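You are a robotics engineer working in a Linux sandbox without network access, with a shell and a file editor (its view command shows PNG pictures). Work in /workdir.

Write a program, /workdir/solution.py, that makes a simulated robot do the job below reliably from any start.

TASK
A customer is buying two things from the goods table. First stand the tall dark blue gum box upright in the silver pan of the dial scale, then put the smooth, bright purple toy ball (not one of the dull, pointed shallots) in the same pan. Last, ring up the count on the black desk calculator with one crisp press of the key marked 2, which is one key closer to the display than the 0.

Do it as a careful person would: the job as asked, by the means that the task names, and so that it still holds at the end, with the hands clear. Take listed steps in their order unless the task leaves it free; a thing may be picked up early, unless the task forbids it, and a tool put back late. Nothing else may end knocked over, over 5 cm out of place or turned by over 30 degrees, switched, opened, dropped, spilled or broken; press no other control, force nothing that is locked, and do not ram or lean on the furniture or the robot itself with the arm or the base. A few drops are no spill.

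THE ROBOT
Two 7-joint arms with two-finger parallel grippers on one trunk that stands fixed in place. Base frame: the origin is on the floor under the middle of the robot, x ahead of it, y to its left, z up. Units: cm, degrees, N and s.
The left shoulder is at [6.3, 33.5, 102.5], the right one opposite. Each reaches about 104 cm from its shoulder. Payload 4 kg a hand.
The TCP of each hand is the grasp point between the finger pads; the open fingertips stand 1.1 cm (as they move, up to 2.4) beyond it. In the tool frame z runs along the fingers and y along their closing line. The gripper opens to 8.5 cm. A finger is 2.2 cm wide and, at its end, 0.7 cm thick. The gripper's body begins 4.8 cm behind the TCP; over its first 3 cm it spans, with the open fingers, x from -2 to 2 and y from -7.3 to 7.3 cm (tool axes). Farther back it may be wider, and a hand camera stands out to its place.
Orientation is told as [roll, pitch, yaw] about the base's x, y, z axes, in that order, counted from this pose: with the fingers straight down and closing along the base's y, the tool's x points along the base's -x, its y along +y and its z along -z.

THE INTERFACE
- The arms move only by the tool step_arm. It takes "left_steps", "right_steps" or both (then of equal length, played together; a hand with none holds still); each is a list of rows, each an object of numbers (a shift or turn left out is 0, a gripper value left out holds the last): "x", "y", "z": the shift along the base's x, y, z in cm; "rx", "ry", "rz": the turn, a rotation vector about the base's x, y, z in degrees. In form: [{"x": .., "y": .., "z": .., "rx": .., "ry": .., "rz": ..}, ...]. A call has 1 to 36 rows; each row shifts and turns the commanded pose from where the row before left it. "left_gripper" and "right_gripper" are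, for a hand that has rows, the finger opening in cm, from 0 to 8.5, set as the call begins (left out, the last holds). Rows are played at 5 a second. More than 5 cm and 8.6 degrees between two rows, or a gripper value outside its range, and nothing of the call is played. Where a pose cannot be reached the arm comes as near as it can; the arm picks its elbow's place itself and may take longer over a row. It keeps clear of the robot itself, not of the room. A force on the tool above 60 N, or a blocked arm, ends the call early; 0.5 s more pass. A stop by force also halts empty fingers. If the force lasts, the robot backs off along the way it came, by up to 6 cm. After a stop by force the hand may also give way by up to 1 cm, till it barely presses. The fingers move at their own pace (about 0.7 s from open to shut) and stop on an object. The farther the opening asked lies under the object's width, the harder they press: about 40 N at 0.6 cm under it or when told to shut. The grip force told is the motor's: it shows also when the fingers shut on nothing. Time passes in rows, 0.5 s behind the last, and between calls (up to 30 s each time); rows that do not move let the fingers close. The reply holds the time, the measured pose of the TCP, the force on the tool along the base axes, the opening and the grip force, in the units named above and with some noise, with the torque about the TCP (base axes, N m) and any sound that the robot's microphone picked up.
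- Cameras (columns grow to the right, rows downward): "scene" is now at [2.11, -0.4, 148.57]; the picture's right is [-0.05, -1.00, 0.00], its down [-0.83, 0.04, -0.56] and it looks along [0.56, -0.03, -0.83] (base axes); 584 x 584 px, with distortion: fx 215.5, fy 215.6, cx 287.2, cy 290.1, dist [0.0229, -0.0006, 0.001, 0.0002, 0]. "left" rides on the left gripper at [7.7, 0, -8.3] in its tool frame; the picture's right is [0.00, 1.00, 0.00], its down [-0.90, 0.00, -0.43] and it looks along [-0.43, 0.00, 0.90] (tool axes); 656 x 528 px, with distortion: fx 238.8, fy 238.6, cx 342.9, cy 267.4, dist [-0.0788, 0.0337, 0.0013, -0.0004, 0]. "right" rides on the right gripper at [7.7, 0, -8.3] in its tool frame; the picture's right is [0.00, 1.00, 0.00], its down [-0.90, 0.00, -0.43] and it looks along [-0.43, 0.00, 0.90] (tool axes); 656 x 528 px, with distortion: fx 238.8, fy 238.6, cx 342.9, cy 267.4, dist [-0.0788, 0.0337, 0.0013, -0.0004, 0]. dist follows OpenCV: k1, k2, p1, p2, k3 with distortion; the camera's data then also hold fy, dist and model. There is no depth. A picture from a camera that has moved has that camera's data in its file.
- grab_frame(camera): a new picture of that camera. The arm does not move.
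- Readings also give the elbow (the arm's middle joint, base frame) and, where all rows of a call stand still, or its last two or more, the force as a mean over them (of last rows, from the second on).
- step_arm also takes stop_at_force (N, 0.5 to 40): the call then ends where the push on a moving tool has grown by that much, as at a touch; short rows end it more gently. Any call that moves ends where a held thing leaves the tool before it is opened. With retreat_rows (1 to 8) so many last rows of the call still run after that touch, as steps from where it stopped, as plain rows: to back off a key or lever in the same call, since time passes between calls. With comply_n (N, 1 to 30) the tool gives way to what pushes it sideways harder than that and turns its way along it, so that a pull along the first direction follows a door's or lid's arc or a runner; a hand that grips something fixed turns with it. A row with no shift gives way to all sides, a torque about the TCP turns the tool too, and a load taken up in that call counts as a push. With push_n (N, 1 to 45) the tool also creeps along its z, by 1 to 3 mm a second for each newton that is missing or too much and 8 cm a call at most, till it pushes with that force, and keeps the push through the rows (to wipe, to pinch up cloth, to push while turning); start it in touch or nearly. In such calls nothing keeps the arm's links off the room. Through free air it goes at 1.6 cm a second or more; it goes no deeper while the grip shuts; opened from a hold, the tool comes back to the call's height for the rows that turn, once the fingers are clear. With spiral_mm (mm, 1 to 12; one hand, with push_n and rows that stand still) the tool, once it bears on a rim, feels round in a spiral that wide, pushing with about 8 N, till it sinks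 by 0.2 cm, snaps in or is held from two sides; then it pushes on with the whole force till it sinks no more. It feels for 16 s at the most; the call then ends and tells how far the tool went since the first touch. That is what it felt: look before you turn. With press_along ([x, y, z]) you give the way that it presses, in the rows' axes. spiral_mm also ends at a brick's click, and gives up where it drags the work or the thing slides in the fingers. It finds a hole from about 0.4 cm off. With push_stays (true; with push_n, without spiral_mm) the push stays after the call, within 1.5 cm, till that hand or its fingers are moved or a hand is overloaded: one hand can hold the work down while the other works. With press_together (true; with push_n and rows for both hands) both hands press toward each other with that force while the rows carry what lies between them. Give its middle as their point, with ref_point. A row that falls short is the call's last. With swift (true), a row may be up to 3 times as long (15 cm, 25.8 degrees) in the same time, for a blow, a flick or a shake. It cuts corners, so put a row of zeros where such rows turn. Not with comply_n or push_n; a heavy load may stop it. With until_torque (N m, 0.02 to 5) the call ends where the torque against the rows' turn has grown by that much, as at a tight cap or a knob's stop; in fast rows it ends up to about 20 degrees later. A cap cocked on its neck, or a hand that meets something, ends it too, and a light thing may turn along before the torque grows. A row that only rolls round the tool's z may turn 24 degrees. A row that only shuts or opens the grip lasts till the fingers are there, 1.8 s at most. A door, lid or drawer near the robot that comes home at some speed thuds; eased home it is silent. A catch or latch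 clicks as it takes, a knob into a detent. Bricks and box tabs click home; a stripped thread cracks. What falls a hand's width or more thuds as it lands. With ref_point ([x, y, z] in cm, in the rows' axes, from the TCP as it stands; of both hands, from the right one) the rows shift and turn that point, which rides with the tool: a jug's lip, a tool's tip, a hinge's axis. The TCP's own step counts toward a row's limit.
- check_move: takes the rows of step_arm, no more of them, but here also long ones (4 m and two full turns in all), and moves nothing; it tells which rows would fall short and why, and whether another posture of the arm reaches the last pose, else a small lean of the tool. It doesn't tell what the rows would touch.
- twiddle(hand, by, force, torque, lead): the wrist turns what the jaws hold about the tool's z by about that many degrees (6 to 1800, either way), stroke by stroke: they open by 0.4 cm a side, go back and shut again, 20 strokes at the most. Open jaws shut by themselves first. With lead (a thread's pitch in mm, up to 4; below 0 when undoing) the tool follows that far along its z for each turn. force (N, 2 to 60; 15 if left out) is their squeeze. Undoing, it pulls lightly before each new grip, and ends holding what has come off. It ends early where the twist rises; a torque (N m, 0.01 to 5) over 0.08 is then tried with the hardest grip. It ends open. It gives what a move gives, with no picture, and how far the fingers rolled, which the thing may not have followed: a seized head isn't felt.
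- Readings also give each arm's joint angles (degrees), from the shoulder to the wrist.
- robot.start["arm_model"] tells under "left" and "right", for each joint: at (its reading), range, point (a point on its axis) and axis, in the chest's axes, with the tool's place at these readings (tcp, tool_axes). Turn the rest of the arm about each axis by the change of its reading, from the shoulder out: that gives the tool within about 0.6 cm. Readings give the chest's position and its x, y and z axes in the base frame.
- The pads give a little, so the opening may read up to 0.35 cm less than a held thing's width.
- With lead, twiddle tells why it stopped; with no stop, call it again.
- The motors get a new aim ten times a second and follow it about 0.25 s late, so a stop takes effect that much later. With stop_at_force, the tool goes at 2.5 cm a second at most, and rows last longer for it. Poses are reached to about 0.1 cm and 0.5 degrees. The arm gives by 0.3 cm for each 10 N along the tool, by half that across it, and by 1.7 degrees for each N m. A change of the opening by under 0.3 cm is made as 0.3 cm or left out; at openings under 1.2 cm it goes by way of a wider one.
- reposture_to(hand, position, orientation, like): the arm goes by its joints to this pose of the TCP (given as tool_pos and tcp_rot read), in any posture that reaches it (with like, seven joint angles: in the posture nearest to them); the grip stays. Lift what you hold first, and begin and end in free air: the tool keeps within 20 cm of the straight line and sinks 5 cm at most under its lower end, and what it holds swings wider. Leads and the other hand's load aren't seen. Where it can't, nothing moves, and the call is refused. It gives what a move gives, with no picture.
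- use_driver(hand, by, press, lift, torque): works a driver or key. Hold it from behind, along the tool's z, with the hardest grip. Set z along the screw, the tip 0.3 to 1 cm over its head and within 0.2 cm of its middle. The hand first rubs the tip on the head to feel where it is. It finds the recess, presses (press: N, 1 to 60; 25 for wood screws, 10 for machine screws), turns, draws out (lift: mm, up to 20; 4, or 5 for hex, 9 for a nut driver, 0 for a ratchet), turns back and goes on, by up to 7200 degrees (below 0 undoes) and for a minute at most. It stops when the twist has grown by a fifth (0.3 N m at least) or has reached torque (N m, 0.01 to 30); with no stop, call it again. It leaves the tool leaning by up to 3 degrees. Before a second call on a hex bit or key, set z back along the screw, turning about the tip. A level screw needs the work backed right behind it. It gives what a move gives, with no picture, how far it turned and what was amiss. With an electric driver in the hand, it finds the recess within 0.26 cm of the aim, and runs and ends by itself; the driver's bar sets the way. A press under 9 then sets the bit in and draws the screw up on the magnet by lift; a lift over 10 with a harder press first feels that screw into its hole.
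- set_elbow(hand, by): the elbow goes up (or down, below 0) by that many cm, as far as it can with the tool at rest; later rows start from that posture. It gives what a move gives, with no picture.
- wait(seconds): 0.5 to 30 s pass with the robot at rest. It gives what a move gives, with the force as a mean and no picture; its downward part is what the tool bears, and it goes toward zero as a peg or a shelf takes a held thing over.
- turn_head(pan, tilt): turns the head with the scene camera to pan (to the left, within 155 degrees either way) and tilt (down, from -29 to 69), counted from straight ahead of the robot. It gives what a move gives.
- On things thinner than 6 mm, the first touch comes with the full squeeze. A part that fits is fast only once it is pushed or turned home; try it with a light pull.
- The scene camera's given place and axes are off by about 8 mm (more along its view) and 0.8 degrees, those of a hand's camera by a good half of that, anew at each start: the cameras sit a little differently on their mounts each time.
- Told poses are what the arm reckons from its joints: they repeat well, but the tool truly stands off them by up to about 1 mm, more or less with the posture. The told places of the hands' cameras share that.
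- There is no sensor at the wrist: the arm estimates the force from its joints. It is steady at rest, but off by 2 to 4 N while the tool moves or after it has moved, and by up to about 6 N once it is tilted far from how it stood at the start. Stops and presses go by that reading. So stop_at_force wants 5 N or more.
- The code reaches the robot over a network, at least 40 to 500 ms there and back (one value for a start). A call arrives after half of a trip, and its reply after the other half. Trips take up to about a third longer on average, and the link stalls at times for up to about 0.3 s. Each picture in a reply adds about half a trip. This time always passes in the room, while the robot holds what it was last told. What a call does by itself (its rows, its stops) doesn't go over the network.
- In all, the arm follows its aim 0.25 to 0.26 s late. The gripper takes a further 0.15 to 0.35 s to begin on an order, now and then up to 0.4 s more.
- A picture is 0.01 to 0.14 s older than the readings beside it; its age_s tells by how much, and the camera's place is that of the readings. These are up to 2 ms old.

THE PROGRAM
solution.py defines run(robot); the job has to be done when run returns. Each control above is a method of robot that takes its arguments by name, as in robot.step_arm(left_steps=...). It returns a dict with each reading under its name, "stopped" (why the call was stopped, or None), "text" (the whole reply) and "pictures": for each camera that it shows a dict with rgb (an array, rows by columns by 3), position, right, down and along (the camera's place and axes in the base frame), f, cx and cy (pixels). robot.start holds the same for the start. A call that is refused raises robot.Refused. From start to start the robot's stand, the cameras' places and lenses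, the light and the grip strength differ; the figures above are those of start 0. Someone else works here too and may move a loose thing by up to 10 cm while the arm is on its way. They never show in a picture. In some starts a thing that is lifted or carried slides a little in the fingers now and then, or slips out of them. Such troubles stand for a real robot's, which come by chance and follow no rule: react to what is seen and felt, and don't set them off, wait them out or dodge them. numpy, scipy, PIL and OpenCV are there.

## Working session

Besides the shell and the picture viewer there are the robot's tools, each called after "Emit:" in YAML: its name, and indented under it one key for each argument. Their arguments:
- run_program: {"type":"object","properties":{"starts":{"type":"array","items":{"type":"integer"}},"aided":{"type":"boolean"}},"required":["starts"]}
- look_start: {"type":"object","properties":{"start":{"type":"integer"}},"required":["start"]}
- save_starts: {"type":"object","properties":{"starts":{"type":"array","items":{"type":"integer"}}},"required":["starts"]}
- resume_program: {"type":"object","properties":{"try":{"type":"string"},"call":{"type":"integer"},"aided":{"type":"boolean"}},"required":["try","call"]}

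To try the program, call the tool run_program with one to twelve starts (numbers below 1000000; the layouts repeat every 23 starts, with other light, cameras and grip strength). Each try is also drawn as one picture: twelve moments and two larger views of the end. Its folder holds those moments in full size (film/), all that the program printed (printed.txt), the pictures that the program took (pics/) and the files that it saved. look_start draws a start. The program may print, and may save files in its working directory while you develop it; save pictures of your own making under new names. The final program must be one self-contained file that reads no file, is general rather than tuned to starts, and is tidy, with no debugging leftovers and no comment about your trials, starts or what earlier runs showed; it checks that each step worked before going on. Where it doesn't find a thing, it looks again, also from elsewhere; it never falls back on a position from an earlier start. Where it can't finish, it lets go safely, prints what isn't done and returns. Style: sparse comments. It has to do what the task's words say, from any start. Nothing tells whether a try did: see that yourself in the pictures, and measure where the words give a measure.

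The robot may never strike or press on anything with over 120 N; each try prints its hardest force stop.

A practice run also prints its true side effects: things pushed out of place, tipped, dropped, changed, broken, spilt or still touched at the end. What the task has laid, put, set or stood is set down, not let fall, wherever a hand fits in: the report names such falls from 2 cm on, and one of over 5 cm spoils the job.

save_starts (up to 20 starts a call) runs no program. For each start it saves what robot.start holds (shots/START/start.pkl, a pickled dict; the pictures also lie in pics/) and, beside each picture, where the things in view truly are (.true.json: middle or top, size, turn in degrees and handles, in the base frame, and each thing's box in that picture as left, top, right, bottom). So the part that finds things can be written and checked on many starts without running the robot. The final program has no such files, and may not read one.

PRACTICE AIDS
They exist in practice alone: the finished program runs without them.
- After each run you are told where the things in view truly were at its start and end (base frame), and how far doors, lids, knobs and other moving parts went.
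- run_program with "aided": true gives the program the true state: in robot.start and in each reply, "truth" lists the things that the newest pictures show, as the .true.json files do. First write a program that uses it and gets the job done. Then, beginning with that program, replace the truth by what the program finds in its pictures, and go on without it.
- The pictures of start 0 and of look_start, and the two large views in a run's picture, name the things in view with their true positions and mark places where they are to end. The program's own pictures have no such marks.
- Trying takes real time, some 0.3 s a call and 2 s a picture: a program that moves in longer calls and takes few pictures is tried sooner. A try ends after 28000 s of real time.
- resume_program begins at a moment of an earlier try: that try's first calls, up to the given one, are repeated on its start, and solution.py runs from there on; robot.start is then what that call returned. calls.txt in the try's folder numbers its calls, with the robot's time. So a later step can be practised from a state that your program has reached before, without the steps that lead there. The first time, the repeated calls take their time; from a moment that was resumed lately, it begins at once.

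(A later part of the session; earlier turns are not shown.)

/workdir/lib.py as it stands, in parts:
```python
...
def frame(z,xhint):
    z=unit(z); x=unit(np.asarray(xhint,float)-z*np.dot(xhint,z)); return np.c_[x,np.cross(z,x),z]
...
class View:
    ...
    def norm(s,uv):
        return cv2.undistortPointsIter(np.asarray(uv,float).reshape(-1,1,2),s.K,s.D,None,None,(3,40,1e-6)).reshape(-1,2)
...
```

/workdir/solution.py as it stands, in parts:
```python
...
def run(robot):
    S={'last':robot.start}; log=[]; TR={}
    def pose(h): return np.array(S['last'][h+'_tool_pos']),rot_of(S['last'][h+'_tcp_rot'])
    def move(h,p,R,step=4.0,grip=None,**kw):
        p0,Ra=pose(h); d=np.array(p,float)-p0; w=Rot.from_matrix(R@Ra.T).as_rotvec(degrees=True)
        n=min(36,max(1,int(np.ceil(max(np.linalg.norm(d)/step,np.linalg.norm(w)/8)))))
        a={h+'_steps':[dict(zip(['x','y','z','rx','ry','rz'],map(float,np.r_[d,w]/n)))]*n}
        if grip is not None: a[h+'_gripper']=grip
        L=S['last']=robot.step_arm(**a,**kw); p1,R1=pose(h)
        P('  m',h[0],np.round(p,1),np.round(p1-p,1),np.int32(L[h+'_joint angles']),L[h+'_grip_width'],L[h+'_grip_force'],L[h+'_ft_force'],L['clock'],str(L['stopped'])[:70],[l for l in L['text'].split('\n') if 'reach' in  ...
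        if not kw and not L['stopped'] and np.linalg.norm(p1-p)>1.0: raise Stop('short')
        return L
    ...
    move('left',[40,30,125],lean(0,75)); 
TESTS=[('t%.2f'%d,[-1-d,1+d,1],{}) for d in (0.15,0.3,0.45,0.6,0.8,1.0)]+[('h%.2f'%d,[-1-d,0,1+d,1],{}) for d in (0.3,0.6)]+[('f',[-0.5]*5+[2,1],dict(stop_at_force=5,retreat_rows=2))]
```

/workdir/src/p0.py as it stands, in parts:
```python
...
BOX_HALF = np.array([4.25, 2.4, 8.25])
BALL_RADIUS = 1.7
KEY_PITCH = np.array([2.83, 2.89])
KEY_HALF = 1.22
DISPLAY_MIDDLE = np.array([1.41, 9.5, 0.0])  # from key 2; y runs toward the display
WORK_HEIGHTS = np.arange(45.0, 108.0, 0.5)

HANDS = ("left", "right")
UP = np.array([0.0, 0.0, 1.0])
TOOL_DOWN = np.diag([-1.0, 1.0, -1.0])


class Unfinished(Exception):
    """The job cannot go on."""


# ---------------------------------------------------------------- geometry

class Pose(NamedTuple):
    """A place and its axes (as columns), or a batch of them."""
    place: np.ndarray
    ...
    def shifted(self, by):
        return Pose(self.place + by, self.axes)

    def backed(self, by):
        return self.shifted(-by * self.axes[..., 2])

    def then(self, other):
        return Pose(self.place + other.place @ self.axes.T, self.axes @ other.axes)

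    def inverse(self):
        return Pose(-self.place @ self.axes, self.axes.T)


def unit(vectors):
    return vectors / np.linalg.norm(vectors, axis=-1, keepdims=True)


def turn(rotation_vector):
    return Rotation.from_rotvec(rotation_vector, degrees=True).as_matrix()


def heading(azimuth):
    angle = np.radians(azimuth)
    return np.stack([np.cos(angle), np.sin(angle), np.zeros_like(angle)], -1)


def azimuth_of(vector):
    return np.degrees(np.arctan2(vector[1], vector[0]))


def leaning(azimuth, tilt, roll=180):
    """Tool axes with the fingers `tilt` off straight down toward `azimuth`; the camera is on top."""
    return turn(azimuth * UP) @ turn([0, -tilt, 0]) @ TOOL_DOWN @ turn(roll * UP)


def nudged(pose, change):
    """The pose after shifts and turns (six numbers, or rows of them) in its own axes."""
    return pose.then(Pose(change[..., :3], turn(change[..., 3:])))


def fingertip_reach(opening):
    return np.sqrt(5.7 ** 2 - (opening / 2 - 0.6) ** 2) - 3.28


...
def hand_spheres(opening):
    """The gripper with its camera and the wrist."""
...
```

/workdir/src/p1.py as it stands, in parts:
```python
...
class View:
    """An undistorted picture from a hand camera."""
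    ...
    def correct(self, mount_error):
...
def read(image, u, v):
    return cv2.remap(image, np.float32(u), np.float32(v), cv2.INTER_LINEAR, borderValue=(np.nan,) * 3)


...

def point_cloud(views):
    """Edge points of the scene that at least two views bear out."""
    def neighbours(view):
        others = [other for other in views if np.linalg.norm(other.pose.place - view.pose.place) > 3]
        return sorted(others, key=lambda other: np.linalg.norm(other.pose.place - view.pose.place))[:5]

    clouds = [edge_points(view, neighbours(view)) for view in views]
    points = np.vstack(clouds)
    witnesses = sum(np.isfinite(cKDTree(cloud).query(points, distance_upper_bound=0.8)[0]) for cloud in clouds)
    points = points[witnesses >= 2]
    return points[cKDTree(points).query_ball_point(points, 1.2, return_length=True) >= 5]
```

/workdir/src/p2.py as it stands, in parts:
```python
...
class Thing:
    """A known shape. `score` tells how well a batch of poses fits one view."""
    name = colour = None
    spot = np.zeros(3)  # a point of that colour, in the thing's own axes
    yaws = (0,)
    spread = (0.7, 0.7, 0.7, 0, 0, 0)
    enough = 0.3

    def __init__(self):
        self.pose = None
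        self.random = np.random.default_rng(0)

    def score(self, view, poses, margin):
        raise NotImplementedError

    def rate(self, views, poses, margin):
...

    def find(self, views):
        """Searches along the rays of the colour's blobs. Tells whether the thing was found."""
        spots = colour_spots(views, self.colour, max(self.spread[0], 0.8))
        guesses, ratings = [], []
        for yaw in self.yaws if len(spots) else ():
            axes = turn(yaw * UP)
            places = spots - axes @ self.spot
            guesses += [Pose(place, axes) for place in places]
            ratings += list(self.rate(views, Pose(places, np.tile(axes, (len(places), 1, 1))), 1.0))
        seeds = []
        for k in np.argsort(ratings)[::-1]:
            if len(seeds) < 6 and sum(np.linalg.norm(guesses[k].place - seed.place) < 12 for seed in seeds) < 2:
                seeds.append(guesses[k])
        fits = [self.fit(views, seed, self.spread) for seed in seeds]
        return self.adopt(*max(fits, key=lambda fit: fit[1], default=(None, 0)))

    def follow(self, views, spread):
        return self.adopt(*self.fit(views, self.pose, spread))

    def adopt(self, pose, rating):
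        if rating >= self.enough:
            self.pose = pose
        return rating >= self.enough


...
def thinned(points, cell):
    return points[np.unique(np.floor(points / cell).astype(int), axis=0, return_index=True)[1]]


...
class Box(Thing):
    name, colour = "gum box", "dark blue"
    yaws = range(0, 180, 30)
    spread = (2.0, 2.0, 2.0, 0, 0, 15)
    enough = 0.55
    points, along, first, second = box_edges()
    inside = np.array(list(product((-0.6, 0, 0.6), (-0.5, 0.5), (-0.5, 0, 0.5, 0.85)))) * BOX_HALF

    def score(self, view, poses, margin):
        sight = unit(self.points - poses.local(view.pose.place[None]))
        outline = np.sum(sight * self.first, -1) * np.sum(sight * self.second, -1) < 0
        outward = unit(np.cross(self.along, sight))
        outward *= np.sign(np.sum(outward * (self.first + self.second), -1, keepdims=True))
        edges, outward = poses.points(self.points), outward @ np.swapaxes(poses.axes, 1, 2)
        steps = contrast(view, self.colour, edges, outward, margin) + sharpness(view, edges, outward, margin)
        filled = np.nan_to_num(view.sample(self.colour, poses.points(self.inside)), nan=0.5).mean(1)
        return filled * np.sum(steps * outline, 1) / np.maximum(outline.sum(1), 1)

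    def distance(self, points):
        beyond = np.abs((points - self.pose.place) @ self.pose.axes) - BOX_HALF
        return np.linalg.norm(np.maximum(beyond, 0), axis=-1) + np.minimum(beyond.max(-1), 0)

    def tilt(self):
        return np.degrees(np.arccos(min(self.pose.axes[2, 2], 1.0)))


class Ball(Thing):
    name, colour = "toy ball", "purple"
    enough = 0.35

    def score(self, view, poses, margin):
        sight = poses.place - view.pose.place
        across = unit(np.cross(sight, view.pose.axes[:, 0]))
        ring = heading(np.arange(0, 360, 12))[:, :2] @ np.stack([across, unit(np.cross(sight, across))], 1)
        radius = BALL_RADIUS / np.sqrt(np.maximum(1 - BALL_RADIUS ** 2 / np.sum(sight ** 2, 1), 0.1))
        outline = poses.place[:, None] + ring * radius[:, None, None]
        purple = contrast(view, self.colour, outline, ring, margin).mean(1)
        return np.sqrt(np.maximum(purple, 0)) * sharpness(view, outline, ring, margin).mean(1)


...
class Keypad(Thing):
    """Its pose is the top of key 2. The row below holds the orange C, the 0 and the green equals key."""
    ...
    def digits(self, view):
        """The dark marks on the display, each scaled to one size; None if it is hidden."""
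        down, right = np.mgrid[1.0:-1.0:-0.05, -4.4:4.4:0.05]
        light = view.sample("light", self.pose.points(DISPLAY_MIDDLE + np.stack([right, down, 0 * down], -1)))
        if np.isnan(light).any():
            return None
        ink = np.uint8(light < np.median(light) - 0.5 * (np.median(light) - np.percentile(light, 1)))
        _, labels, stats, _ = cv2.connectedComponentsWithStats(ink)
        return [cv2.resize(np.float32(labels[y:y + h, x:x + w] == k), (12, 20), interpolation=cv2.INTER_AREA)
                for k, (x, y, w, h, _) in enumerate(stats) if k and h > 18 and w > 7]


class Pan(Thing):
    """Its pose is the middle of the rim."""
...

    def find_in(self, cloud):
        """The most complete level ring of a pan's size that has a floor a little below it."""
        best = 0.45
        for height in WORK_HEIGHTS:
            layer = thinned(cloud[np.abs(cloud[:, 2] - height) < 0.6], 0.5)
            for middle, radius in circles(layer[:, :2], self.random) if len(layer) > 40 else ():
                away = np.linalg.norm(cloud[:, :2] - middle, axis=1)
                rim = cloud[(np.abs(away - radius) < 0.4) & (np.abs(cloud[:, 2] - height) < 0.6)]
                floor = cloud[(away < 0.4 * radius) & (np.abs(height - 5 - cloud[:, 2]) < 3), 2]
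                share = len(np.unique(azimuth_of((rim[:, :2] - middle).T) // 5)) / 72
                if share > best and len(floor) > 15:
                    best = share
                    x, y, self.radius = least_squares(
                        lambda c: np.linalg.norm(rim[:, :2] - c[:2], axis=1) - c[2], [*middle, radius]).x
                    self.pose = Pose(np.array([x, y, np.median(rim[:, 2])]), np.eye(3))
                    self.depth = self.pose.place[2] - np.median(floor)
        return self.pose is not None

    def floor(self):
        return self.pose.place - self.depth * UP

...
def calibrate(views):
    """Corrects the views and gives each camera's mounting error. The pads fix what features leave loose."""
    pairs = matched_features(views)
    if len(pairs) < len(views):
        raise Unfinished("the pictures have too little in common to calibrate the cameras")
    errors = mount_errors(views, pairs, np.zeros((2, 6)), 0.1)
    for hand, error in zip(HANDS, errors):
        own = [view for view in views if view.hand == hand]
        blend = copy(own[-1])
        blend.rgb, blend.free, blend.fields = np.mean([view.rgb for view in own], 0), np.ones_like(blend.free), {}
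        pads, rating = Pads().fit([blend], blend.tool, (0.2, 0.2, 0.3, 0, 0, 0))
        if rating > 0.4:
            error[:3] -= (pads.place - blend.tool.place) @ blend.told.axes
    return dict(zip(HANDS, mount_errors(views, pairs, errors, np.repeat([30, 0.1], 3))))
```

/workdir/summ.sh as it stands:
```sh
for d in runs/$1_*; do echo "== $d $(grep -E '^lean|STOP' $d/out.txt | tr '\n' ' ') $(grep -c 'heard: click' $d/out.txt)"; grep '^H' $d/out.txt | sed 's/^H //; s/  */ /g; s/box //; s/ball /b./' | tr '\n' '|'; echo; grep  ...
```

```bash
cd /workdir && python - <<'EOF'
s=open('src/p0.py').read()
s=s.replace('''KEY_HALF = 1.22
''','''KEY_HALF = 1.22
KEY_CROWN = 0.25  # a key's top above its outline
''')
s=s.replace('''HANDS = ("left", "right")
''','''HANDS = ("left", "right")
SHOULDERS = {"left": np.array([6.3, 33.5, 102.5]), "right": np.array([6.3, -33.5, 102.5])}
WRIST_LENGTH = 31.0
SQUEEZE = 0.38  # cm under a thing's width: it holds, and doesn't crush a carton

# Tool poses as x, y, z, azimuth, tilt and roll. The half rolls bring the cameras on top.
HALF_ROLLS = {"left": (38, 30, 112, 0, 5, -90), "right": (44, -28, 112, 0, 5, 90)}
RESTS = {"left": (48, 20, 112, 0, 15), "right": (40, -42, 112, 0, 15)}
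VIEWPOINTS = {"right": [(46, -36, 106, 15, 22), (42, -16, 106, 10, 20), (56, -6, 108, 20, 30), (60, -24, 108, 5, 22)],
              "left": [(46, 4, 108, -25, 22), (62, -4, 108, -30, 32), (72, 14, 106, -15, 30), (58, 28, 108, -5, 25)]}
SURVEY_SHIFTS = [(0, 0, 0), (4, 9, 2), (-5, -9, 2)]

''')
s=s.replace('''def nudged(''','''def tool_pose(x, y, z, *angles):
    return Pose(np.array([x, y, z], float), leaning(*angles))


def batch(poses):
    return Pose(*map(np.array, zip(*poses)))


def difference(start, goal):
    """The shift and the rotation vector that lead from one pose to the other."""
    return goal.place - start.place, Rotation.from_matrix(goal.axes @ start.axes.T).as_rotvec(degrees=True)


def apart(one, two):
    return np.linalg.norm(one.place - two.place)


def nudged(''')
open('src/p0.py','w').write(s)
s=open('src/p1.py').read()
s=s.replace("def point_cloud(views):",'''class Survey(NamedTuple):
    views: list
    cloud: np.ndarray


def point_cloud(views):''')
open('src/p1.py','w').write(s)
s=open('src/p2.py').read()
s=s.replace('''    def find(self, views):
        """Searches along the rays of the colour's blobs. Tells whether the thing was found."""
''','''    def find(self, survey):
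        """Searches along the rays of the colour's blobs. Tells whether the thing was found."""
        views = survey.views
''')
s=s.replace('''    def find_in(self, cloud):
        """The most complete level ring of a pan's size that has a floor a little below it."""
        best = 0.45
''','''    def find(self, survey):
        """Takes the most complete level ring of a pan's size that has a floor a little below it."""
        cloud, best, found = survey.cloud, 0.45, False
''').replace("                    best = share\n","                    best, found = share, True\n").replace("        return self.pose is not None\n","        return found\n").replace("self.depth = self.pose.place[2] - np.median(floor)","self.depth = self.depth or self.pose.place[2] - np.median(floor)")
s=s.replace("    enough = 0.3\n    radius = depth","    enough = 0.42\n    radius = depth")
s=s.replace("    enough = 0.55\n    points,","    enough = 0.55\n    width, height = 2 * BOX_HALF[1:]\n    body = np.array(list(product(np.linspace(-1, 1, 4), (-1, 1), np.linspace(-1, 1, 7)))) * BOX_HALF\n    padding = 0.0\n    points,")
s=s.replace('''    enough = 0.35

''','''    enough = 0.35
    width = height = 2 * BALL_RADIUS
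    body, padding = np.zeros((1, 3)), BALL_RADIUS

    def distance(self, points):
        return np.linalg.norm(points - self.pose.place, axis=-1) - BALL_RADIUS

''')
s=s.replace('''    def follow(self, views, spread):
        return self.adopt(*self.fit(views, self.pose, spread))

    def adopt(self, pose, rating):
        if rating >= self.enough:
            self.pose = pose
        return rating >= self.enough
''','''    def follow(self, views, spread, leniency=1.0):
        pose, rating = self.fit(views, self.pose, spread)
        return self.adopt(pose, rating / leniency)

    def adopt(self, pose, rating):
        if rating >= self.enough:
            self.pose = pose
        return rating >= self.enough
''')
s=s.replace("if k and h > 18 and w > 7]","if k and h > 18 and 7 < w < 60 and x > 0]")
open('src/p2.py','w').write(s)
EOF
cat > src/p3.py <<'EOF'
# ---------------------------------------------------------------- planning

def overreach(hand, poses):
    """How far the wrist lies outside the arm's easy range."""
    span = np.linalg.norm(poses.backed(WRIST_LENGTH).place - SHOULDERS[hand], axis=-1)
    return np.maximum(span - 69, 0) + np.maximum(28 - span, 0)


def other(hand):
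    return HANDS[1 - HANDS.index(hand)]


def loaded_spheres(thing, grip):
    """The hand with a thing in it; `grip` is the thing's pose in the tool frame."""
    load = np.column_stack([grip.points(thing.body), np.full(len(thing.body), thing.padding)])
    return np.vstack([hand_spheres(thing.width), load])


class Obstacles:
    """Cloud points, taken as solid down to a level, and shapes that know their own distance."""
    climbs = np.vstack([UP] + [np.cos(slant) * UP + np.sin(slant) * heading(np.arange(0, 360, 30))
                               for slant in np.radians((20, 45, 70))])

    def __init__(self, cloud, level, shapes):
        tops = thinned(cloud[np.argsort(-cloud[:, 2])], (0.4, 0.4, 1000))
        drops = np.arange(0, WORK_HEIGHTS[-1] - WORK_HEIGHTS[0], 0.6)
        self.tree = cKDTree(np.vstack([tops[tops[:, 2] - drop > level] - drop * UP for drop in drops]))
        self.shapes = shapes

    def gaps(self, poses, spheres):
        points = poses.points(spheres[:, :3])
        distances = [np.minimum(self.tree.query(points, distance_upper_bound=15)[0], 15)]
        return np.min(distances + [shape.distance(points) for shape in self.shapes], axis=0) - spheres[:, 3]

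    def ranked(self, options, spheres, run_in):
        """Options (hand, tool pose, cost) that have room and reach, the best first."""
        poses = batch([option[1] for option in options])
        gaps = np.min([self.gaps(poses.shifted(run_in(poses) * share), spheres) for share in (0, 0.3, 0.6, 1)], axis=0)
        beyond = np.array([overreach(hand, pose) for hand, pose, _ in options])
        costs = np.exp(-gaps / 0.6).sum(1) + beyond + [option[2] for option in options]
        return [options[k][:2] for k in np.argsort(costs) if gaps[k].min() > -0.5 and beyond[k] < 2.5]

    def route(self, hand, start, goal, spheres, room=2.5, margin=3.0):
        """Both ends climb out of the clutter until a straight way joins them. Gives the way out and the way in."""
        ends = [start], [goal]
        share = np.linspace(0, 1, 25)[:, None]
        for _ in range(70):
            shift, spin = difference(ends[0][-1], ends[1][-1])
            line = Pose(ends[0][-1].place + share * shift, turn(share * spin) @ ends[0][-1].axes)
            gaps = self.gaps(line, spheres).min(1)
            if gaps.min() >= margin:
                return ends[0][1:], ends[1][::-1]
            cramped = gaps[[0, -1]] < margin
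            end = ends[cramped.argmax() if cramped.any() else int(shift[2] < 0)]
            steps = end[-1].shifted(1.5 * self.climbs)
            merit = np.minimum(self.gaps(steps, spheres).min(1), room) + 0.8 * self.climbs[:, 2]
            end.append(Pose(steps.place[np.argmax(merit - overreach(hand, steps))], steps.axes))
        raise Unfinished(f"there is no free way for the {hand} hand")


def azimuths(hand, place, step):
    """Directions in which this hand can lean toward a place, each with its turn from the easiest."""
    easiest = azimuth_of(place - SHOULDERS[hand])
    return [(easiest + off, abs(off)) for off in np.arange(-72, 73, step)]


def box_grasps(box):
    """Across the narrow side and well below the top, as far on as the knuckles allow."""
    for hand, side, tilt, below in product(HANDS, (1, -1), (56, 62, 68), (5.5, 4.0, 2.5)):
        ahead = side * box.pose.axes[:, 0]
        if ahead @ unit(box.pose.place - SHOULDERS[hand]) > 0:
            bite = 2.3 * np.sin(np.radians(tilt)) - 1.95 * np.cos(np.radians(tilt))
            place = box.pose.place + (BOX_HALF[2] - below) * UP + (bite - BOX_HALF[0]) * ahead
            yield hand, Pose(place, leaning(azimuth_of(ahead), tilt)), 0.03 * abs(tilt - 63) - 0.4 * below


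def ball_grasps(ball):
    for hand, tilt in product(HANDS, range(8, 45, 4)):
        for azimuth, off in azimuths(hand, ball.pose.place, 4):
            yield hand, Pose(ball.pose.place, leaning(azimuth, tilt)).backed(1.2), 0.002 * off + 0.01 * tilt


def box_places(hand, grip, pan, box, ball):
    """In the pan's middle, but for a little room on the ball's side."""
    for spin in range(-40, 41, 10):
        axes = turn((azimuth_of(box.pose.axes[:, 0]) + spin) * UP)
        aside = -0.7 * axes[:, 1] * np.sign(axes[:, 1] @ (ball.pose.place - pan.pose.place))
        yield hand, Pose(pan.floor() + BOX_HALF[2] * UP + aside, axes).then(grip.inverse()), 0.02 * abs(spin)


def ball_places(hand, grip, pan):
    for (azimuth, off), slant, share, tilt in product(azimuths(hand, pan.floor(), 8), (-20, 0, 20),
                                                      (0.3, 0.35, 0.4, 0.45, 0.5), range(28, 53, 4)):
        place = pan.floor() + BALL_RADIUS * UP - share * pan.radius * heading(azimuth + slant)
        axes = leaning(azimuth, tilt)
        yield hand, Pose(place - axes @ grip.place, axes), 0.003 * (off + abs(slant))


def key_touches(keypad):
    """The shut fingers' lower edge on the middle of the key."""
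    edge = np.array([-1.1, 0, fingertip_reach(0)])
    for hand, tilt in product(HANDS, (28, 32, 36, 40, 44)):
        for azimuth, off in azimuths(hand, keypad.pose.place, 8):
            axes = leaning(azimuth, tilt)
            place = keypad.pose.place + KEY_CROWN * UP - axes @ edge
            yield hand, Pose(place, axes), 0.004 * off + 0.01 * abs(tilt - 34)


# ---------------------------------------------------------------- arms

def rows_to(start, way, step, spin_step):
    rows = []
    for goal in way:
        shift, spin = difference(start, goal)
        count = max(1, int(np.ceil(max(np.linalg.norm(shift) / step, np.linalg.norm(spin) / spin_step) - 0.01)))
        rows += [dict(zip(("x", "y", "z", "rx", "ry", "rz"), (np.r_[shift, spin] / count).tolist()))] * count
        start = goal
    return rows


class Arms:
    def __init__(self, robot):
        self.robot, self.readings = robot, robot.start
        self.mounts = {hand: np.zeros(6) for hand in HANDS}

    def tool(self, hand):
        axes = Rotation.from_euler("xyz", self.readings[hand + "_tcp_rot"], degrees=True).as_matrix() @ TOOL_DOWN
        return Pose(np.array(self.readings[hand + "_tool_pos"], float), axes)

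    def opening(self, hand):
        return float(np.clip(self.readings[hand + "_grip_width"], 0, 8.5))

    def look(self, hand, reply=None):
        picture = (reply or self.robot.grab_frame(camera=hand))["pictures"][hand]
        view = View(hand, picture, self.tool(hand), self.opening(hand))
        view.correct(self.mounts[hand])
        return view

    def play(self, hand, rows, **options):
        self.readings = self.robot.step_arm(**{hand + "_steps": rows}, **options)
        return self.readings["stopped"]

    def set_opening(self, hand, opening):
        self.play(hand, [{"z": 0.0}] * 3, **{hand + "_gripper": float(opening)})

    def reaches(self, hand, way):
        way = way[::-1][::len(way) // 36 + 1][::-1]
        reply = self.robot.check_move(**{hand + "_steps": rows_to(self.tool(hand), way, 400, 180)})
        return "fall short" not in reply["text"]

    def move(self, hand, way, step=4.0, feel=None):
        """False if the tool felt a touch of `feel` newtons or lost its load on the way."""
        rows = rows_to(self.tool(hand), way, step, min(7.5, 3 * step + 1))
        for first in range(0, len(rows), 36):
            stopped = self.play(hand, rows[first:first + 36], **({"stop_at_force": feel} if feel else {}))
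            if stopped and (feel or "left the tool" in stopped):
                return False
            if stopped:
                raise Unfinished(f"the {hand} arm was {stopped}")
        if way:
            shift, spin = difference(self.tool(hand), way[-1])
            if np.linalg.norm(shift) > 1 or np.linalg.norm(spin) > 4:
                raise Unfinished(f"the {hand} arm did not reach its pose")
        return True


EOF
cat > src/p4.py <<'EOF'
# ---------------------------------------------------------------- the job

class Load(NamedTuple):
    hand: str
    thing: Thing
    source: Pose


class Job:
    def __init__(self, robot):
        self.arms = Arms(robot)
        self.pan, self.box, self.ball, self.keypad = Pan(), Box(), Ball(), Keypad()
        self.cloud, self.table = np.zeros((0, 3)), WORK_HEIGHTS[0]
        self.load = self.grip = None
        self.calibrated = False

    def obstacles(self, but=None, level=None):
        shapes = [thing for thing in (self.pan, self.box, self.ball) if thing.pose and thing is not but]
        return Obstacles(self.cloud, level or self.table + 0.7, shapes)

    def way_to(self, hand, goal):
        out, into = self.obstacles().route(hand, self.arms.tool(hand), goal, hand_spheres(self.arms.opening(hand)))
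        return out + into

    def rest(self, hand):
        """Out of the way, with the camera on the pan."""
        pose = tool_pose(*RESTS[hand])
        if self.pan.pose:
            pose = Pose(pose.place, leaning(azimuth_of(self.pan.pose.place - pose.place), 62))
        if np.linalg.norm(np.concatenate(difference(self.arms.tool(hand), pose))) > 2:
            self.arms.move(hand, self.way_to(hand, pose))

    def survey(self, shift, views):
        for hand, viewpoints in VIEWPOINTS.items():
            self.rest(other(hand))
            self.arms.set_opening(hand, 8.5)
            for viewpoint in viewpoints:
                pose, obstacles = tool_pose(*viewpoint).shifted(shift), self.obstacles()
                while obstacles.gaps(pose, hand_spheres(8.5)).min() < 4:
                    pose = pose.shifted(2 * UP)
                way = self.way_to(hand, pose)
                if self.arms.reaches(hand, way):
                    self.arms.move(hand, way)
                    views.append(self.arms.look(hand))
        if not self.calibrated:
            self.arms.mounts, self.calibrated = calibrate(views), True
        views = [view for view in views if view.pose.place[2] > WORK_HEIGHTS[-1]]
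        return Survey(views, point_cloud(views))

    def locate(self, things, views=()):
        """Surveys the table, again from elsewhere if need be, and maps it without the things that will move."""
        views = list(views)
        for shift in SURVEY_SHIFTS:
            survey = self.survey(np.array(shift), views)
            things = [thing for thing in things if not thing.find(survey)]
            self.cloud = survey.cloud
            for thing, slack in ((self.box, 1.2), (self.ball, 0.6)):
                if thing.pose and thing not in things:
                    self.cloud = self.cloud[thing.distance(self.cloud) > slack]
                    self.table = min(self.table if self.table > WORK_HEIGHTS[0] else np.inf,
                                     thing.pose.place[2] - thing.height / 2)
            if self.pan.pose:
                offset = self.cloud - self.pan.floor()
                self.cloud = self.cloud[(np.hypot(*offset.T[:2]) > self.pan.radius + 1.5) | (offset[:, 2] < -2)]
            if not things:
                for hand in HANDS:
                    self.rest(hand)
                return
        raise Unfinished("cannot find the " + " or the ".join(thing.name for thing in things))

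    def get_ready(self):
        views = [self.arms.look(hand, self.arms.robot.start) for hand in HANDS]
        for hand in HANDS:
            self.arms.move(hand, [tool_pose(*HALF_ROLLS[hand])])
            views.append(self.arms.look(hand))
        self.locate([self.pan, self.box, self.ball, self.keypad], views)

    def close_in(self, hand, thing, goal, opening, standoff):
        """Stops short of the goal, looking on the way. Gives the refined goal, or None if the thing has moved."""
        self.arms.set_opening(hand, opening)
        planned, views = thing.pose, []
        way = self.way_to(hand, goal.backed(standoff))
        far = [pose for pose in way if apart(pose, way[-1]) > 7]
        drift = Pose(np.zeros(3), np.eye(3))
        for leg in filter(None, (far, way[len(far):])):
            self.arms.move(hand, [drift.then(pose) for pose in leg])
            views.append(self.arms.look(hand))
            if not thing.follow(views[-1:], np.multiply(thing.spread, (0.6, 0.6, 0, 0, 0, 0.4))):
                return None
            if apart(thing.pose, planned) > 1:
                return None
            drift = thing.pose.then(planned.inverse())
        thing.follow(views, (0.15, 0.15, 0.3, 0, 0, thing.spread[5] / 8))
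        return thing.pose.then(planned.inverse()).then(goal)

    def plan_transfer(self, thing, opening):
        """A hand, a grasp and a pose in the pan that have room and that the arm can join."""
        obstacles = self.obstacles(but=thing)
        grasps = box_grasps(thing) if thing is self.box else ball_grasps(thing)
        for hand, grasp in obstacles.ranked(list(grasps), hand_spheres(opening), lambda p: -6 * p.axes[..., 2])[:12]:
            grip = grasp.inverse().then(thing.pose)
            places = (box_places(hand, grip, self.pan, self.box, self.ball) if thing is self.box
                      else ball_places(hand, grip, self.pan))
            spheres = np.vstack([hand_spheres(opening), loaded_spheres(thing, grip)[-len(thing.body):]])
            for _, place in obstacles.ranked(list(places), spheres, lambda p: 4 * UP)[:3]:
                above = place.shifted((self.pan.depth + 5) * UP)
                lifted = Pose(np.r_[grasp.place[:2], above.place[2]], grasp.axes)
                if self.arms.reaches(hand, [grasp.backed(6), grasp, lifted, above, place]):
                    return hand, grasp, place.then(grip)
        raise Unfinished(f"no hand has room and reach to bring the {thing.name} to the pan")

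    def pick(self, hand, thing, grasp, opening):
        grasp = self.close_in(hand, thing, grasp, opening, 6)
        if not grasp:
            return False
        self.arms.move(hand, [grasp.backed(apart(self.arms.tool(hand), grasp) - 1), grasp], 0.5, feel=8)
        if apart(self.arms.tool(hand), grasp) < 0.8:
            self.arms.set_opening(hand, thing.width - SQUEEZE)
            if self.holds(hand, thing):
                self.load = Load(hand, thing, thing.pose)
                self.grip = self.arms.tool(hand).inverse().then(thing.pose)
                return True
        self.let_go(hand, opening)
        return False

    def holds(self, hand, thing):
        return thing.width - SQUEEZE + 0.14 < self.arms.opening(hand) < thing.width + 0.4

    def let_go(self, hand, opening):
        self.arms.set_opening(hand, opening)
        self.load = None
        self.arms.move(hand, [self.arms.tool(hand).backed(6)], 1.2)

    def check_load(self):
        """Tells whether the thing is still held. The box may slide, so both cameras measure it anew."""
        hand, thing, _ = self.load
        if not self.holds(hand, thing):
            return False
        tool = self.arms.tool(hand)
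        thing.pose = tool.then(self.grip)
        if thing is self.box:
            if not thing.follow([self.arms.look(side) for side in HANDS], (1, 0.1, 2, 0, 5, 0), leniency=0.6):
                raise Unfinished("cannot see how the gum box sits in the fingers")
            self.grip = tool.inverse().then(thing.pose)
        return True

    def pan_drift(self, hand):
        """How far the pan has been moved since it was last seen."""
        views, before = [self.arms.look(hand)], self.pan.pose
        if self.pan.fit(views, before, (0.3, 0.3, 0, 0, 0, 0))[1] < self.pan.enough:
            if not self.pan.follow(views, (5, 5, 0, 0, 0, 0)):
                raise Unfinished("the scale pan is no longer where it was")
        return self.pan.pose.place - before.place

    def carry(self, target, rise):
        """Brings the load to `rise` above its target pose, and tells whether it is still held."""
        hand, thing, _ = self.load
        obstacles = self.obstacles(but=thing)
        room = 1.2 if thing is self.box else 2.5
        for lifting in (True, False):
            above = target.then(self.grip.inverse()).shifted(rise * UP)
            out, into = obstacles.route(hand, self.arms.tool(hand), above, loaded_spheres(thing, self.grip), room, 3.5)
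            if not (self.arms.move(hand, out if lifting else out + into, 2.0) and self.check_load()):
                return False
        return True

    def set_down(self, target):
        """Lowers the load until it bears on its support, and tells whether it stayed in the fingers."""
        hand, thing, _ = self.load
        for _ in range(3):
            self.arms.move(hand, [target.then(self.grip.inverse()).shifted(2 * UP)], 0.5, feel=8)
            if not self.check_load():
                return False
            goal = target.then(self.grip.inverse())
            self.arms.move(hand, [goal.shifted(1.2 * UP)], 0.4, feel=8)
            touched = not self.arms.move(hand, [goal.shifted(-2 * UP)], 0.12, feel=5)
            if touched and self.arms.tool(hand).place[2] < goal.place[2] + 1:
                return self.holds(hand, thing)
        raise Unfinished(f"the {thing.name} does not come to rest where it should")

    def in_pan(self, thing):
        offset = thing.pose.place - self.pan.floor() - thing.height / 2 * UP
        if thing is self.box:
            return np.hypot(*offset[:2]) < 0.35 * self.pan.radius and abs(offset[2]) < 1.5 and thing.tilt() < 10
        return np.hypot(*offset[:2]) < 0.8 * self.pan.radius and -2 < offset[2] < self.pan.depth

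    def seen_in_pan(self, thing, views):
        if thing is self.box:
            return thing.follow(views, (1, 1, 0.3, 1.5, 1.5, 5), leniency=0.7) and self.in_pan(thing)
        return any(thing.follow([view], (2, 2, 0, 0, 0, 0)) and self.in_pan(thing) for view in views)

    def weigh(self, thing, opening):
        for _ in range(4):
            hand, grasp, target = self.plan_transfer(thing, opening)
            if self.pick(hand, thing, grasp, opening):
                placed = self.carry(target, self.pan.depth + 4)
                if placed:
                    drift = self.pan_drift(other(hand))
                    target = target.shifted(drift)
                    placed = (not drift.any() or self.carry(target, self.pan.depth + 4)) and self.set_down(target)
                thing.pose = target if placed else self.load.source
                self.let_go(hand, opening)
                if placed:
                    views = [self.arms.look(side) for side in (hand, other(hand))]
                    if self.seen_in_pan(thing, views):
                        return self.rest(hand)
            self.locate([thing])
            if self.in_pan(thing):
                return None
        raise Unfinished(f"the {thing.name} did not get into the pan")

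    def weigh_box(self):
        self.weigh(self.box, 7.0)

    def weigh_ball(self):
        self.weigh(self.ball, 4.3)
        if not self.seen_in_pan(self.box, [self.arms.look(hand) for hand in HANDS]):
            self.locate([self.box])
            if not self.in_pan(self.box):
                raise Unfinished("the gum box no longer stands in the pan")

    def ring_up(self):
        for _ in range(3):
            obstacles = self.obstacles(level=self.keypad.pose.place[2] + 1)
            options = obstacles.ranked(list(key_touches(self.keypad)), hand_spheres(0), lambda p: -8 * p.axes[..., 2])
            hand, touch = next(((hand, pose) for hand, pose in options[:12]
                                if self.arms.reaches(hand, [pose.backed(8), pose.shifted(-1.5 * UP)])), (None, None))
            if not hand:
                raise Unfinished("no hand has room and reach for the key")
            touch = self.close_in(hand, self.keypad, touch, 0, 8)
            if touch:
                return self.tap(hand, touch)
            self.locate([self.keypad])
        raise Unfinished("the calculator does not stay in one place")

    def tap(self, hand, touch):
        """Down and up in one stroke, since a held key repeats. It goes again only if nothing was entered."""
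        before = self.keypad.digits(self.arms.look(hand))
        for depth in (0.85, 1.15, 1.45):
            self.arms.move(hand, [touch.shifted(UP)], 1.5)
            self.arms.move(hand, [touch.shifted(UP)])
            stroke = self.arms.tool(hand).place[2] - touch.place[2] + depth
            self.arms.play(hand, [{"z": -float(stroke)}, {"z": float(stroke)}, {"z": 1.0}])
            entered = "click" in self.arms.readings["text"]
            self.arms.move(hand, [touch.backed(8)], 1.5)
            view, pressed = self.arms.look(hand), self.keypad.pose
            seen = self.keypad.follow([view], (0.2, 0.2, 0, 0, 0, 1))
            touch = self.keypad.pose.then(pressed.inverse()).then(touch)
            after = self.keypad.digits(view) if seen else None
            if before and after:
                if len(after) > len(before):
                    raise Unfinished("the display shows more than one new digit")
                entered = np.abs(after[-1] - before[-1]).mean() > 0.25
            elif not entered:
                raise Unfinished("neither a click nor the display tells that the key went down")
            if entered:
                return
        raise Unfinished("the key does not register")

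    def withdraw(self):
        """Puts back what is still held, and takes both hands out of the way."""
        if self.load:
            hand, thing, source = self.load
            try:
                if self.carry(source, 2):
                    self.set_down(source)
            except Unfinished:
                self.arms.move(hand, [self.arms.tool(hand).shifted(-45 * UP)], 0.4, feel=5)
            self.let_go(hand, thing.width + 1)
        for hand in HANDS:
            self.rest(hand)


def run(robot):
    job = Job(robot)
    steps = [("stand the gum box in the pan", job.weigh_box), ("put the toy ball in the pan", job.weigh_ball),
             ("press the 2 once", job.ring_up)]
    try:
        job.get_ready()
        while steps:
            steps[0][1]()
            steps.pop(0)
    except (Unfinished, robot.Refused) as trouble:
        print(f"Stopped: {trouble}. Not done: {'; '.join(name for name, _ in steps)}.")
    try:
        job.withdraw()
    except (Unfinished, robot.Refused) as trouble:
        print(f"The hands could not withdraw: {trouble}.")
EOF
cat > src/dev.py <<'EOF'


import pickle as _pk, time as _tm
_run = run
def _f(a): return np.array2string(np.asarray(a,float),precision=1,suppress_small=True,max_line_width=300).replace('  ',' ')
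def run(robot):
    out = open('out.txt','w'); rec = []; TR = {}
    def P(*a): print(*a,file=out,flush=True)
    def pack(r):
        r = dict(r); r['pictures'] = {c: dict(p, rgb=cv2.imencode('.png',p['rgb'])[1]) for c,p in r.get('pictures',{}).items()}
        for t in r.get('truth',[]): TR[t['name']] = t
        return r
    class Rec:
        Refused = robot.Refused; start = robot.start
        def __getattr__(s, name):
            def call(**kw):
                r = getattr(robot,name)(**kw); rec.append((name,kw,pack(r)))
                if name == 'step_arm':
                    h = 'left' if 'left_steps' in kw else 'right'
                    P('  m',h[0],len(kw[h+'_steps']),_f(r[h+'_tool_pos']),np.int32(r[h+'_joint angles']),r[h+'_grip_width'],r[h+'_grip_force'],'t',r['clock'],(r['stopped'] or '')[:75],*[l for l in r['text'].split('\n') if 'heard' in l or 'reach' in l])
                if name == 'check_move' and 'short' in r['text']: P('  c',r['text'][:200].replace('\n',' '))
                return r
            return call
    rec.append(('start',{},pack(robot.start)))
    names = {'Box':'mint gum box','Ball':'toy ball','Keypad':'calculator two key','Pan':'scale pan'}
    fit = Thing.fit
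    def spy(s, views, guess, spread, **kw):
        p, r = fit(s, views, guess, spread, **kw); t = TR.get(names.get(type(s).__name__))
        if tuple(spread) != tuple(s.spread): P('F',type(s).__name__,len(views),'%.2f'%r,_f(p.place),'tilt %.0f'%np.degrees(np.arccos(min(1,abs(p.axes[2,2])))),*(('err',_f(p.place-t['centre']),t.get('tilt')) if t else ()))
        return p, r
    Thing.fit = spy
    adopt = Thing.adopt
    def spy2(s, p, r):
        if s.pose is None or r < s.enough: P('A',type(s).__name__,'%.2f'%r,p and _f(p.place))
        return adopt(s,p,r)
    Thing.adopt = spy2
    ranked = Obstacles.ranked
    def spy3(s, options, spheres, run_in):
        o = ranked(s, options, spheres, run_in)
        P('R',len(options),len(o),*[(h,_f(p.place),'az %.0f tilt %.0f'%(azimuth_of(p.axes[:,2]),np.degrees(np.arccos(-p.axes[2,2]))),'gap %.2f'%s.gaps(p,spheres[:66]).min()) for h,p in o[:1]])
        return o
    Obstacles.ranked = spy3
    locate = Job.locate
    def spy4(s, things, *a):
        P('LOCATE',[t.name for t in things]); return locate(s, things, *a)
    Job.locate = spy4
    try: _run(Rec())
    finally:
        Thing.fit, Thing.adopt, Obstacles.ranked, Job.locate = fit, adopt, ranked, locate
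        _pk.dump(rec, open('rec.pkl','wb'))
EOF
cat > mk.sh <<'EOF'
cd /workdir; cat src/p0.py src/p1.py src/p2.py src/p3.py src/p4.py > clean.py
if [ "$1" = final ]; then cp clean.py solution.py; else cat clean.py src/dev.py > solution.py; fi
python -c "import solution" && wc -l clean.py
EOF
sh mk.sh
```

```text
1052 clean.py
```

Emit:
run_program:
  starts: [1]
  aided: true

```text
start 1: the program ran to its end; ended at 69 s after 34 calls; force stops 0; side effects: none; picture: runs/016_start1/film.png
truly, at the start (base frame, cm): mint gum box middle [79.9, -3.7, 69.7], turned -131.0 degrees; scale pan middle [71.1, -21.8, 89.7], turned -133.0 degrees; toy ball middle [55.4, -17.7, 63.2], turned -135.0 degrees; calculator two key middle [82.3, 17.1, 63.4], slid to -0.0 (shut 0.0, open 0.2); price card middle [71.1, -21.8, 87.4], its own corners [[70.8, -16.5, 87.3], [66.5, -24.4, 87.3], [71.4, -27.1, 87.3], [75.7, -19.2, 87.3]], 100% lying open
truly, at the end (base frame, cm): mint gum box middle [79.9, -3.7, 69.7], turned -131.0 degrees; scale pan middle [71.1, -21.8, 89.7], turned -133.0 degrees; toy ball middle [55.4, -17.7, 63.2], turned -135.0 degrees; calculator two key middle [82.3, 17.1, 63.4], slid to -0.0 (shut 0.0, open 0.2); price card middle [71.1, -21.8, 87.4], its own corners [[70.8, -16.5, 87.3], [66.5, -24.4, 87.3], [71.4, -27.1, 87.3], [75.7, -19.2, 87.3]], 100% lying open
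truly, parts that move: calculator two key slides from 0 (shut) to 2 (open) mm: -0 at the start, -0 to -0 on the way, -0 at the end; scale needle turns from -60 (shut) to 420 (open) degrees: -0.1 at the start, -0.1 to -0.1 on the way, -0.1 at the end; calculator clear key slides from 0 (shut) to 2 (open) mm: -0 at the start, -0 to -0 on the way, -0 at the end; calculator zero key slides from 0 (shut) to 2 (open) mm: -0 at the start, -0 to -0 on the way, -0 at the end; calculator one key slides from 0 (shut) to 2 (open) mm: -0 at the start, -0 to -0 on the way, -0 at the end; calculator equals key slides from 0 (shut) to 2 (open) mm: -0 at the start, -0 to -0 on the way, -0 at the end
Stopped: no hand has room and reach to bring the gum box to the pan. Not done: stand the gum box in the pan; put the toy ball in the pan; press the 2 once.
```

```bash
cd /workdir && wc -l src/*.py && grep -v '^  m' runs/016_start1/out.txt | cut -c1-220 | head -40; grep '^  m' runs/016_start1/out.txt | sed 's/  */ /g' | tail -4
cat > rp.py <<'EOF'
import pickle,sys,cv2,numpy as np
class End(Exception): pass
class Replay:
    class Refused(Exception): pass
    def __init__(s,run):
        s.rec=pickle.load(open(run+'/rec.pkl','rb')); s.k=1
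        for _,_,r in s.rec:
            for p in r['pictures'].values(): p['rgb']=cv2.imdecode(p['rgb'],1)
        s.start=s.rec[0][2]
    def __getattr__(s,name):
        def call(**kw):
            if s.k>=len(s.rec) or s.rec[s.k][0]!=name: raise End(s.k,name)
            s.k+=1; return s.rec[s.k-1][2]
        return call
    def truth(s):
        T={}
        for _,_,r in s.rec[:s.k]:
            for t in r.get('truth',[]): T[t['name']]=t
        return T
def ready(run):
    import clean,os
    r=Replay(run); j=clean.Job(r); f=run+'/ready.pkl'
    if os.path.exists(f):
        d=pickle.load(open(f,'rb')); r.k=d.pop('k'); j.arms.readings=d.pop('readings'); j.arms.mounts=d.pop('mounts'); j.__dict__.update(d)
    else:
        j.get_ready(); pickle.dump(dict({k:v for k,v in j.__dict__.items() if k!='arms'},k=r.k,readings=j.arms.readings,mounts=j.arms.mounts),open(f,'wb'))
    return j,r
EOF
```

```text
   50 src/dev.py
  140 src/p0.py
  184 src/p1.py
  274 src/p2.py
  166 src/p3.py
  288 src/p4.py
 1102 total
LOCATE ['scale pan', 'gum box', 'toy ball', 'calculator']
F Pads 1 0.62 [ 57.9 27.9 108.3] tilt 25
F Pads 1 0.58 [ 60. -24.1 108.3] tilt 22
A Box 0.84 [79.7 -3.5 69.8]
A Ball 0.68 [ 55.2 -17.7 63.4]
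A Keypad 0.84 [82.2 17.1 63.5]
R 18 0
 m l 6 [ 72. 14. 105.9] [17 31 1 68 0 50 0] 8.53 0.1 t 30.4 
 m l 5 [ 58. 28. 108.1] [ 9 11 4 92 -1 50 0] 8.53 0.1 t 33.1 
 m l 9 [ 48.1 19.9 111.9] [-23 6 -2 117 -70 67 118] 8.53 0.0 t 66.9 
 m r 8 [ 40. -42. 112.] [-64 0 1 124 -62 80 124] 8.53 0.1 t 69.3 
```

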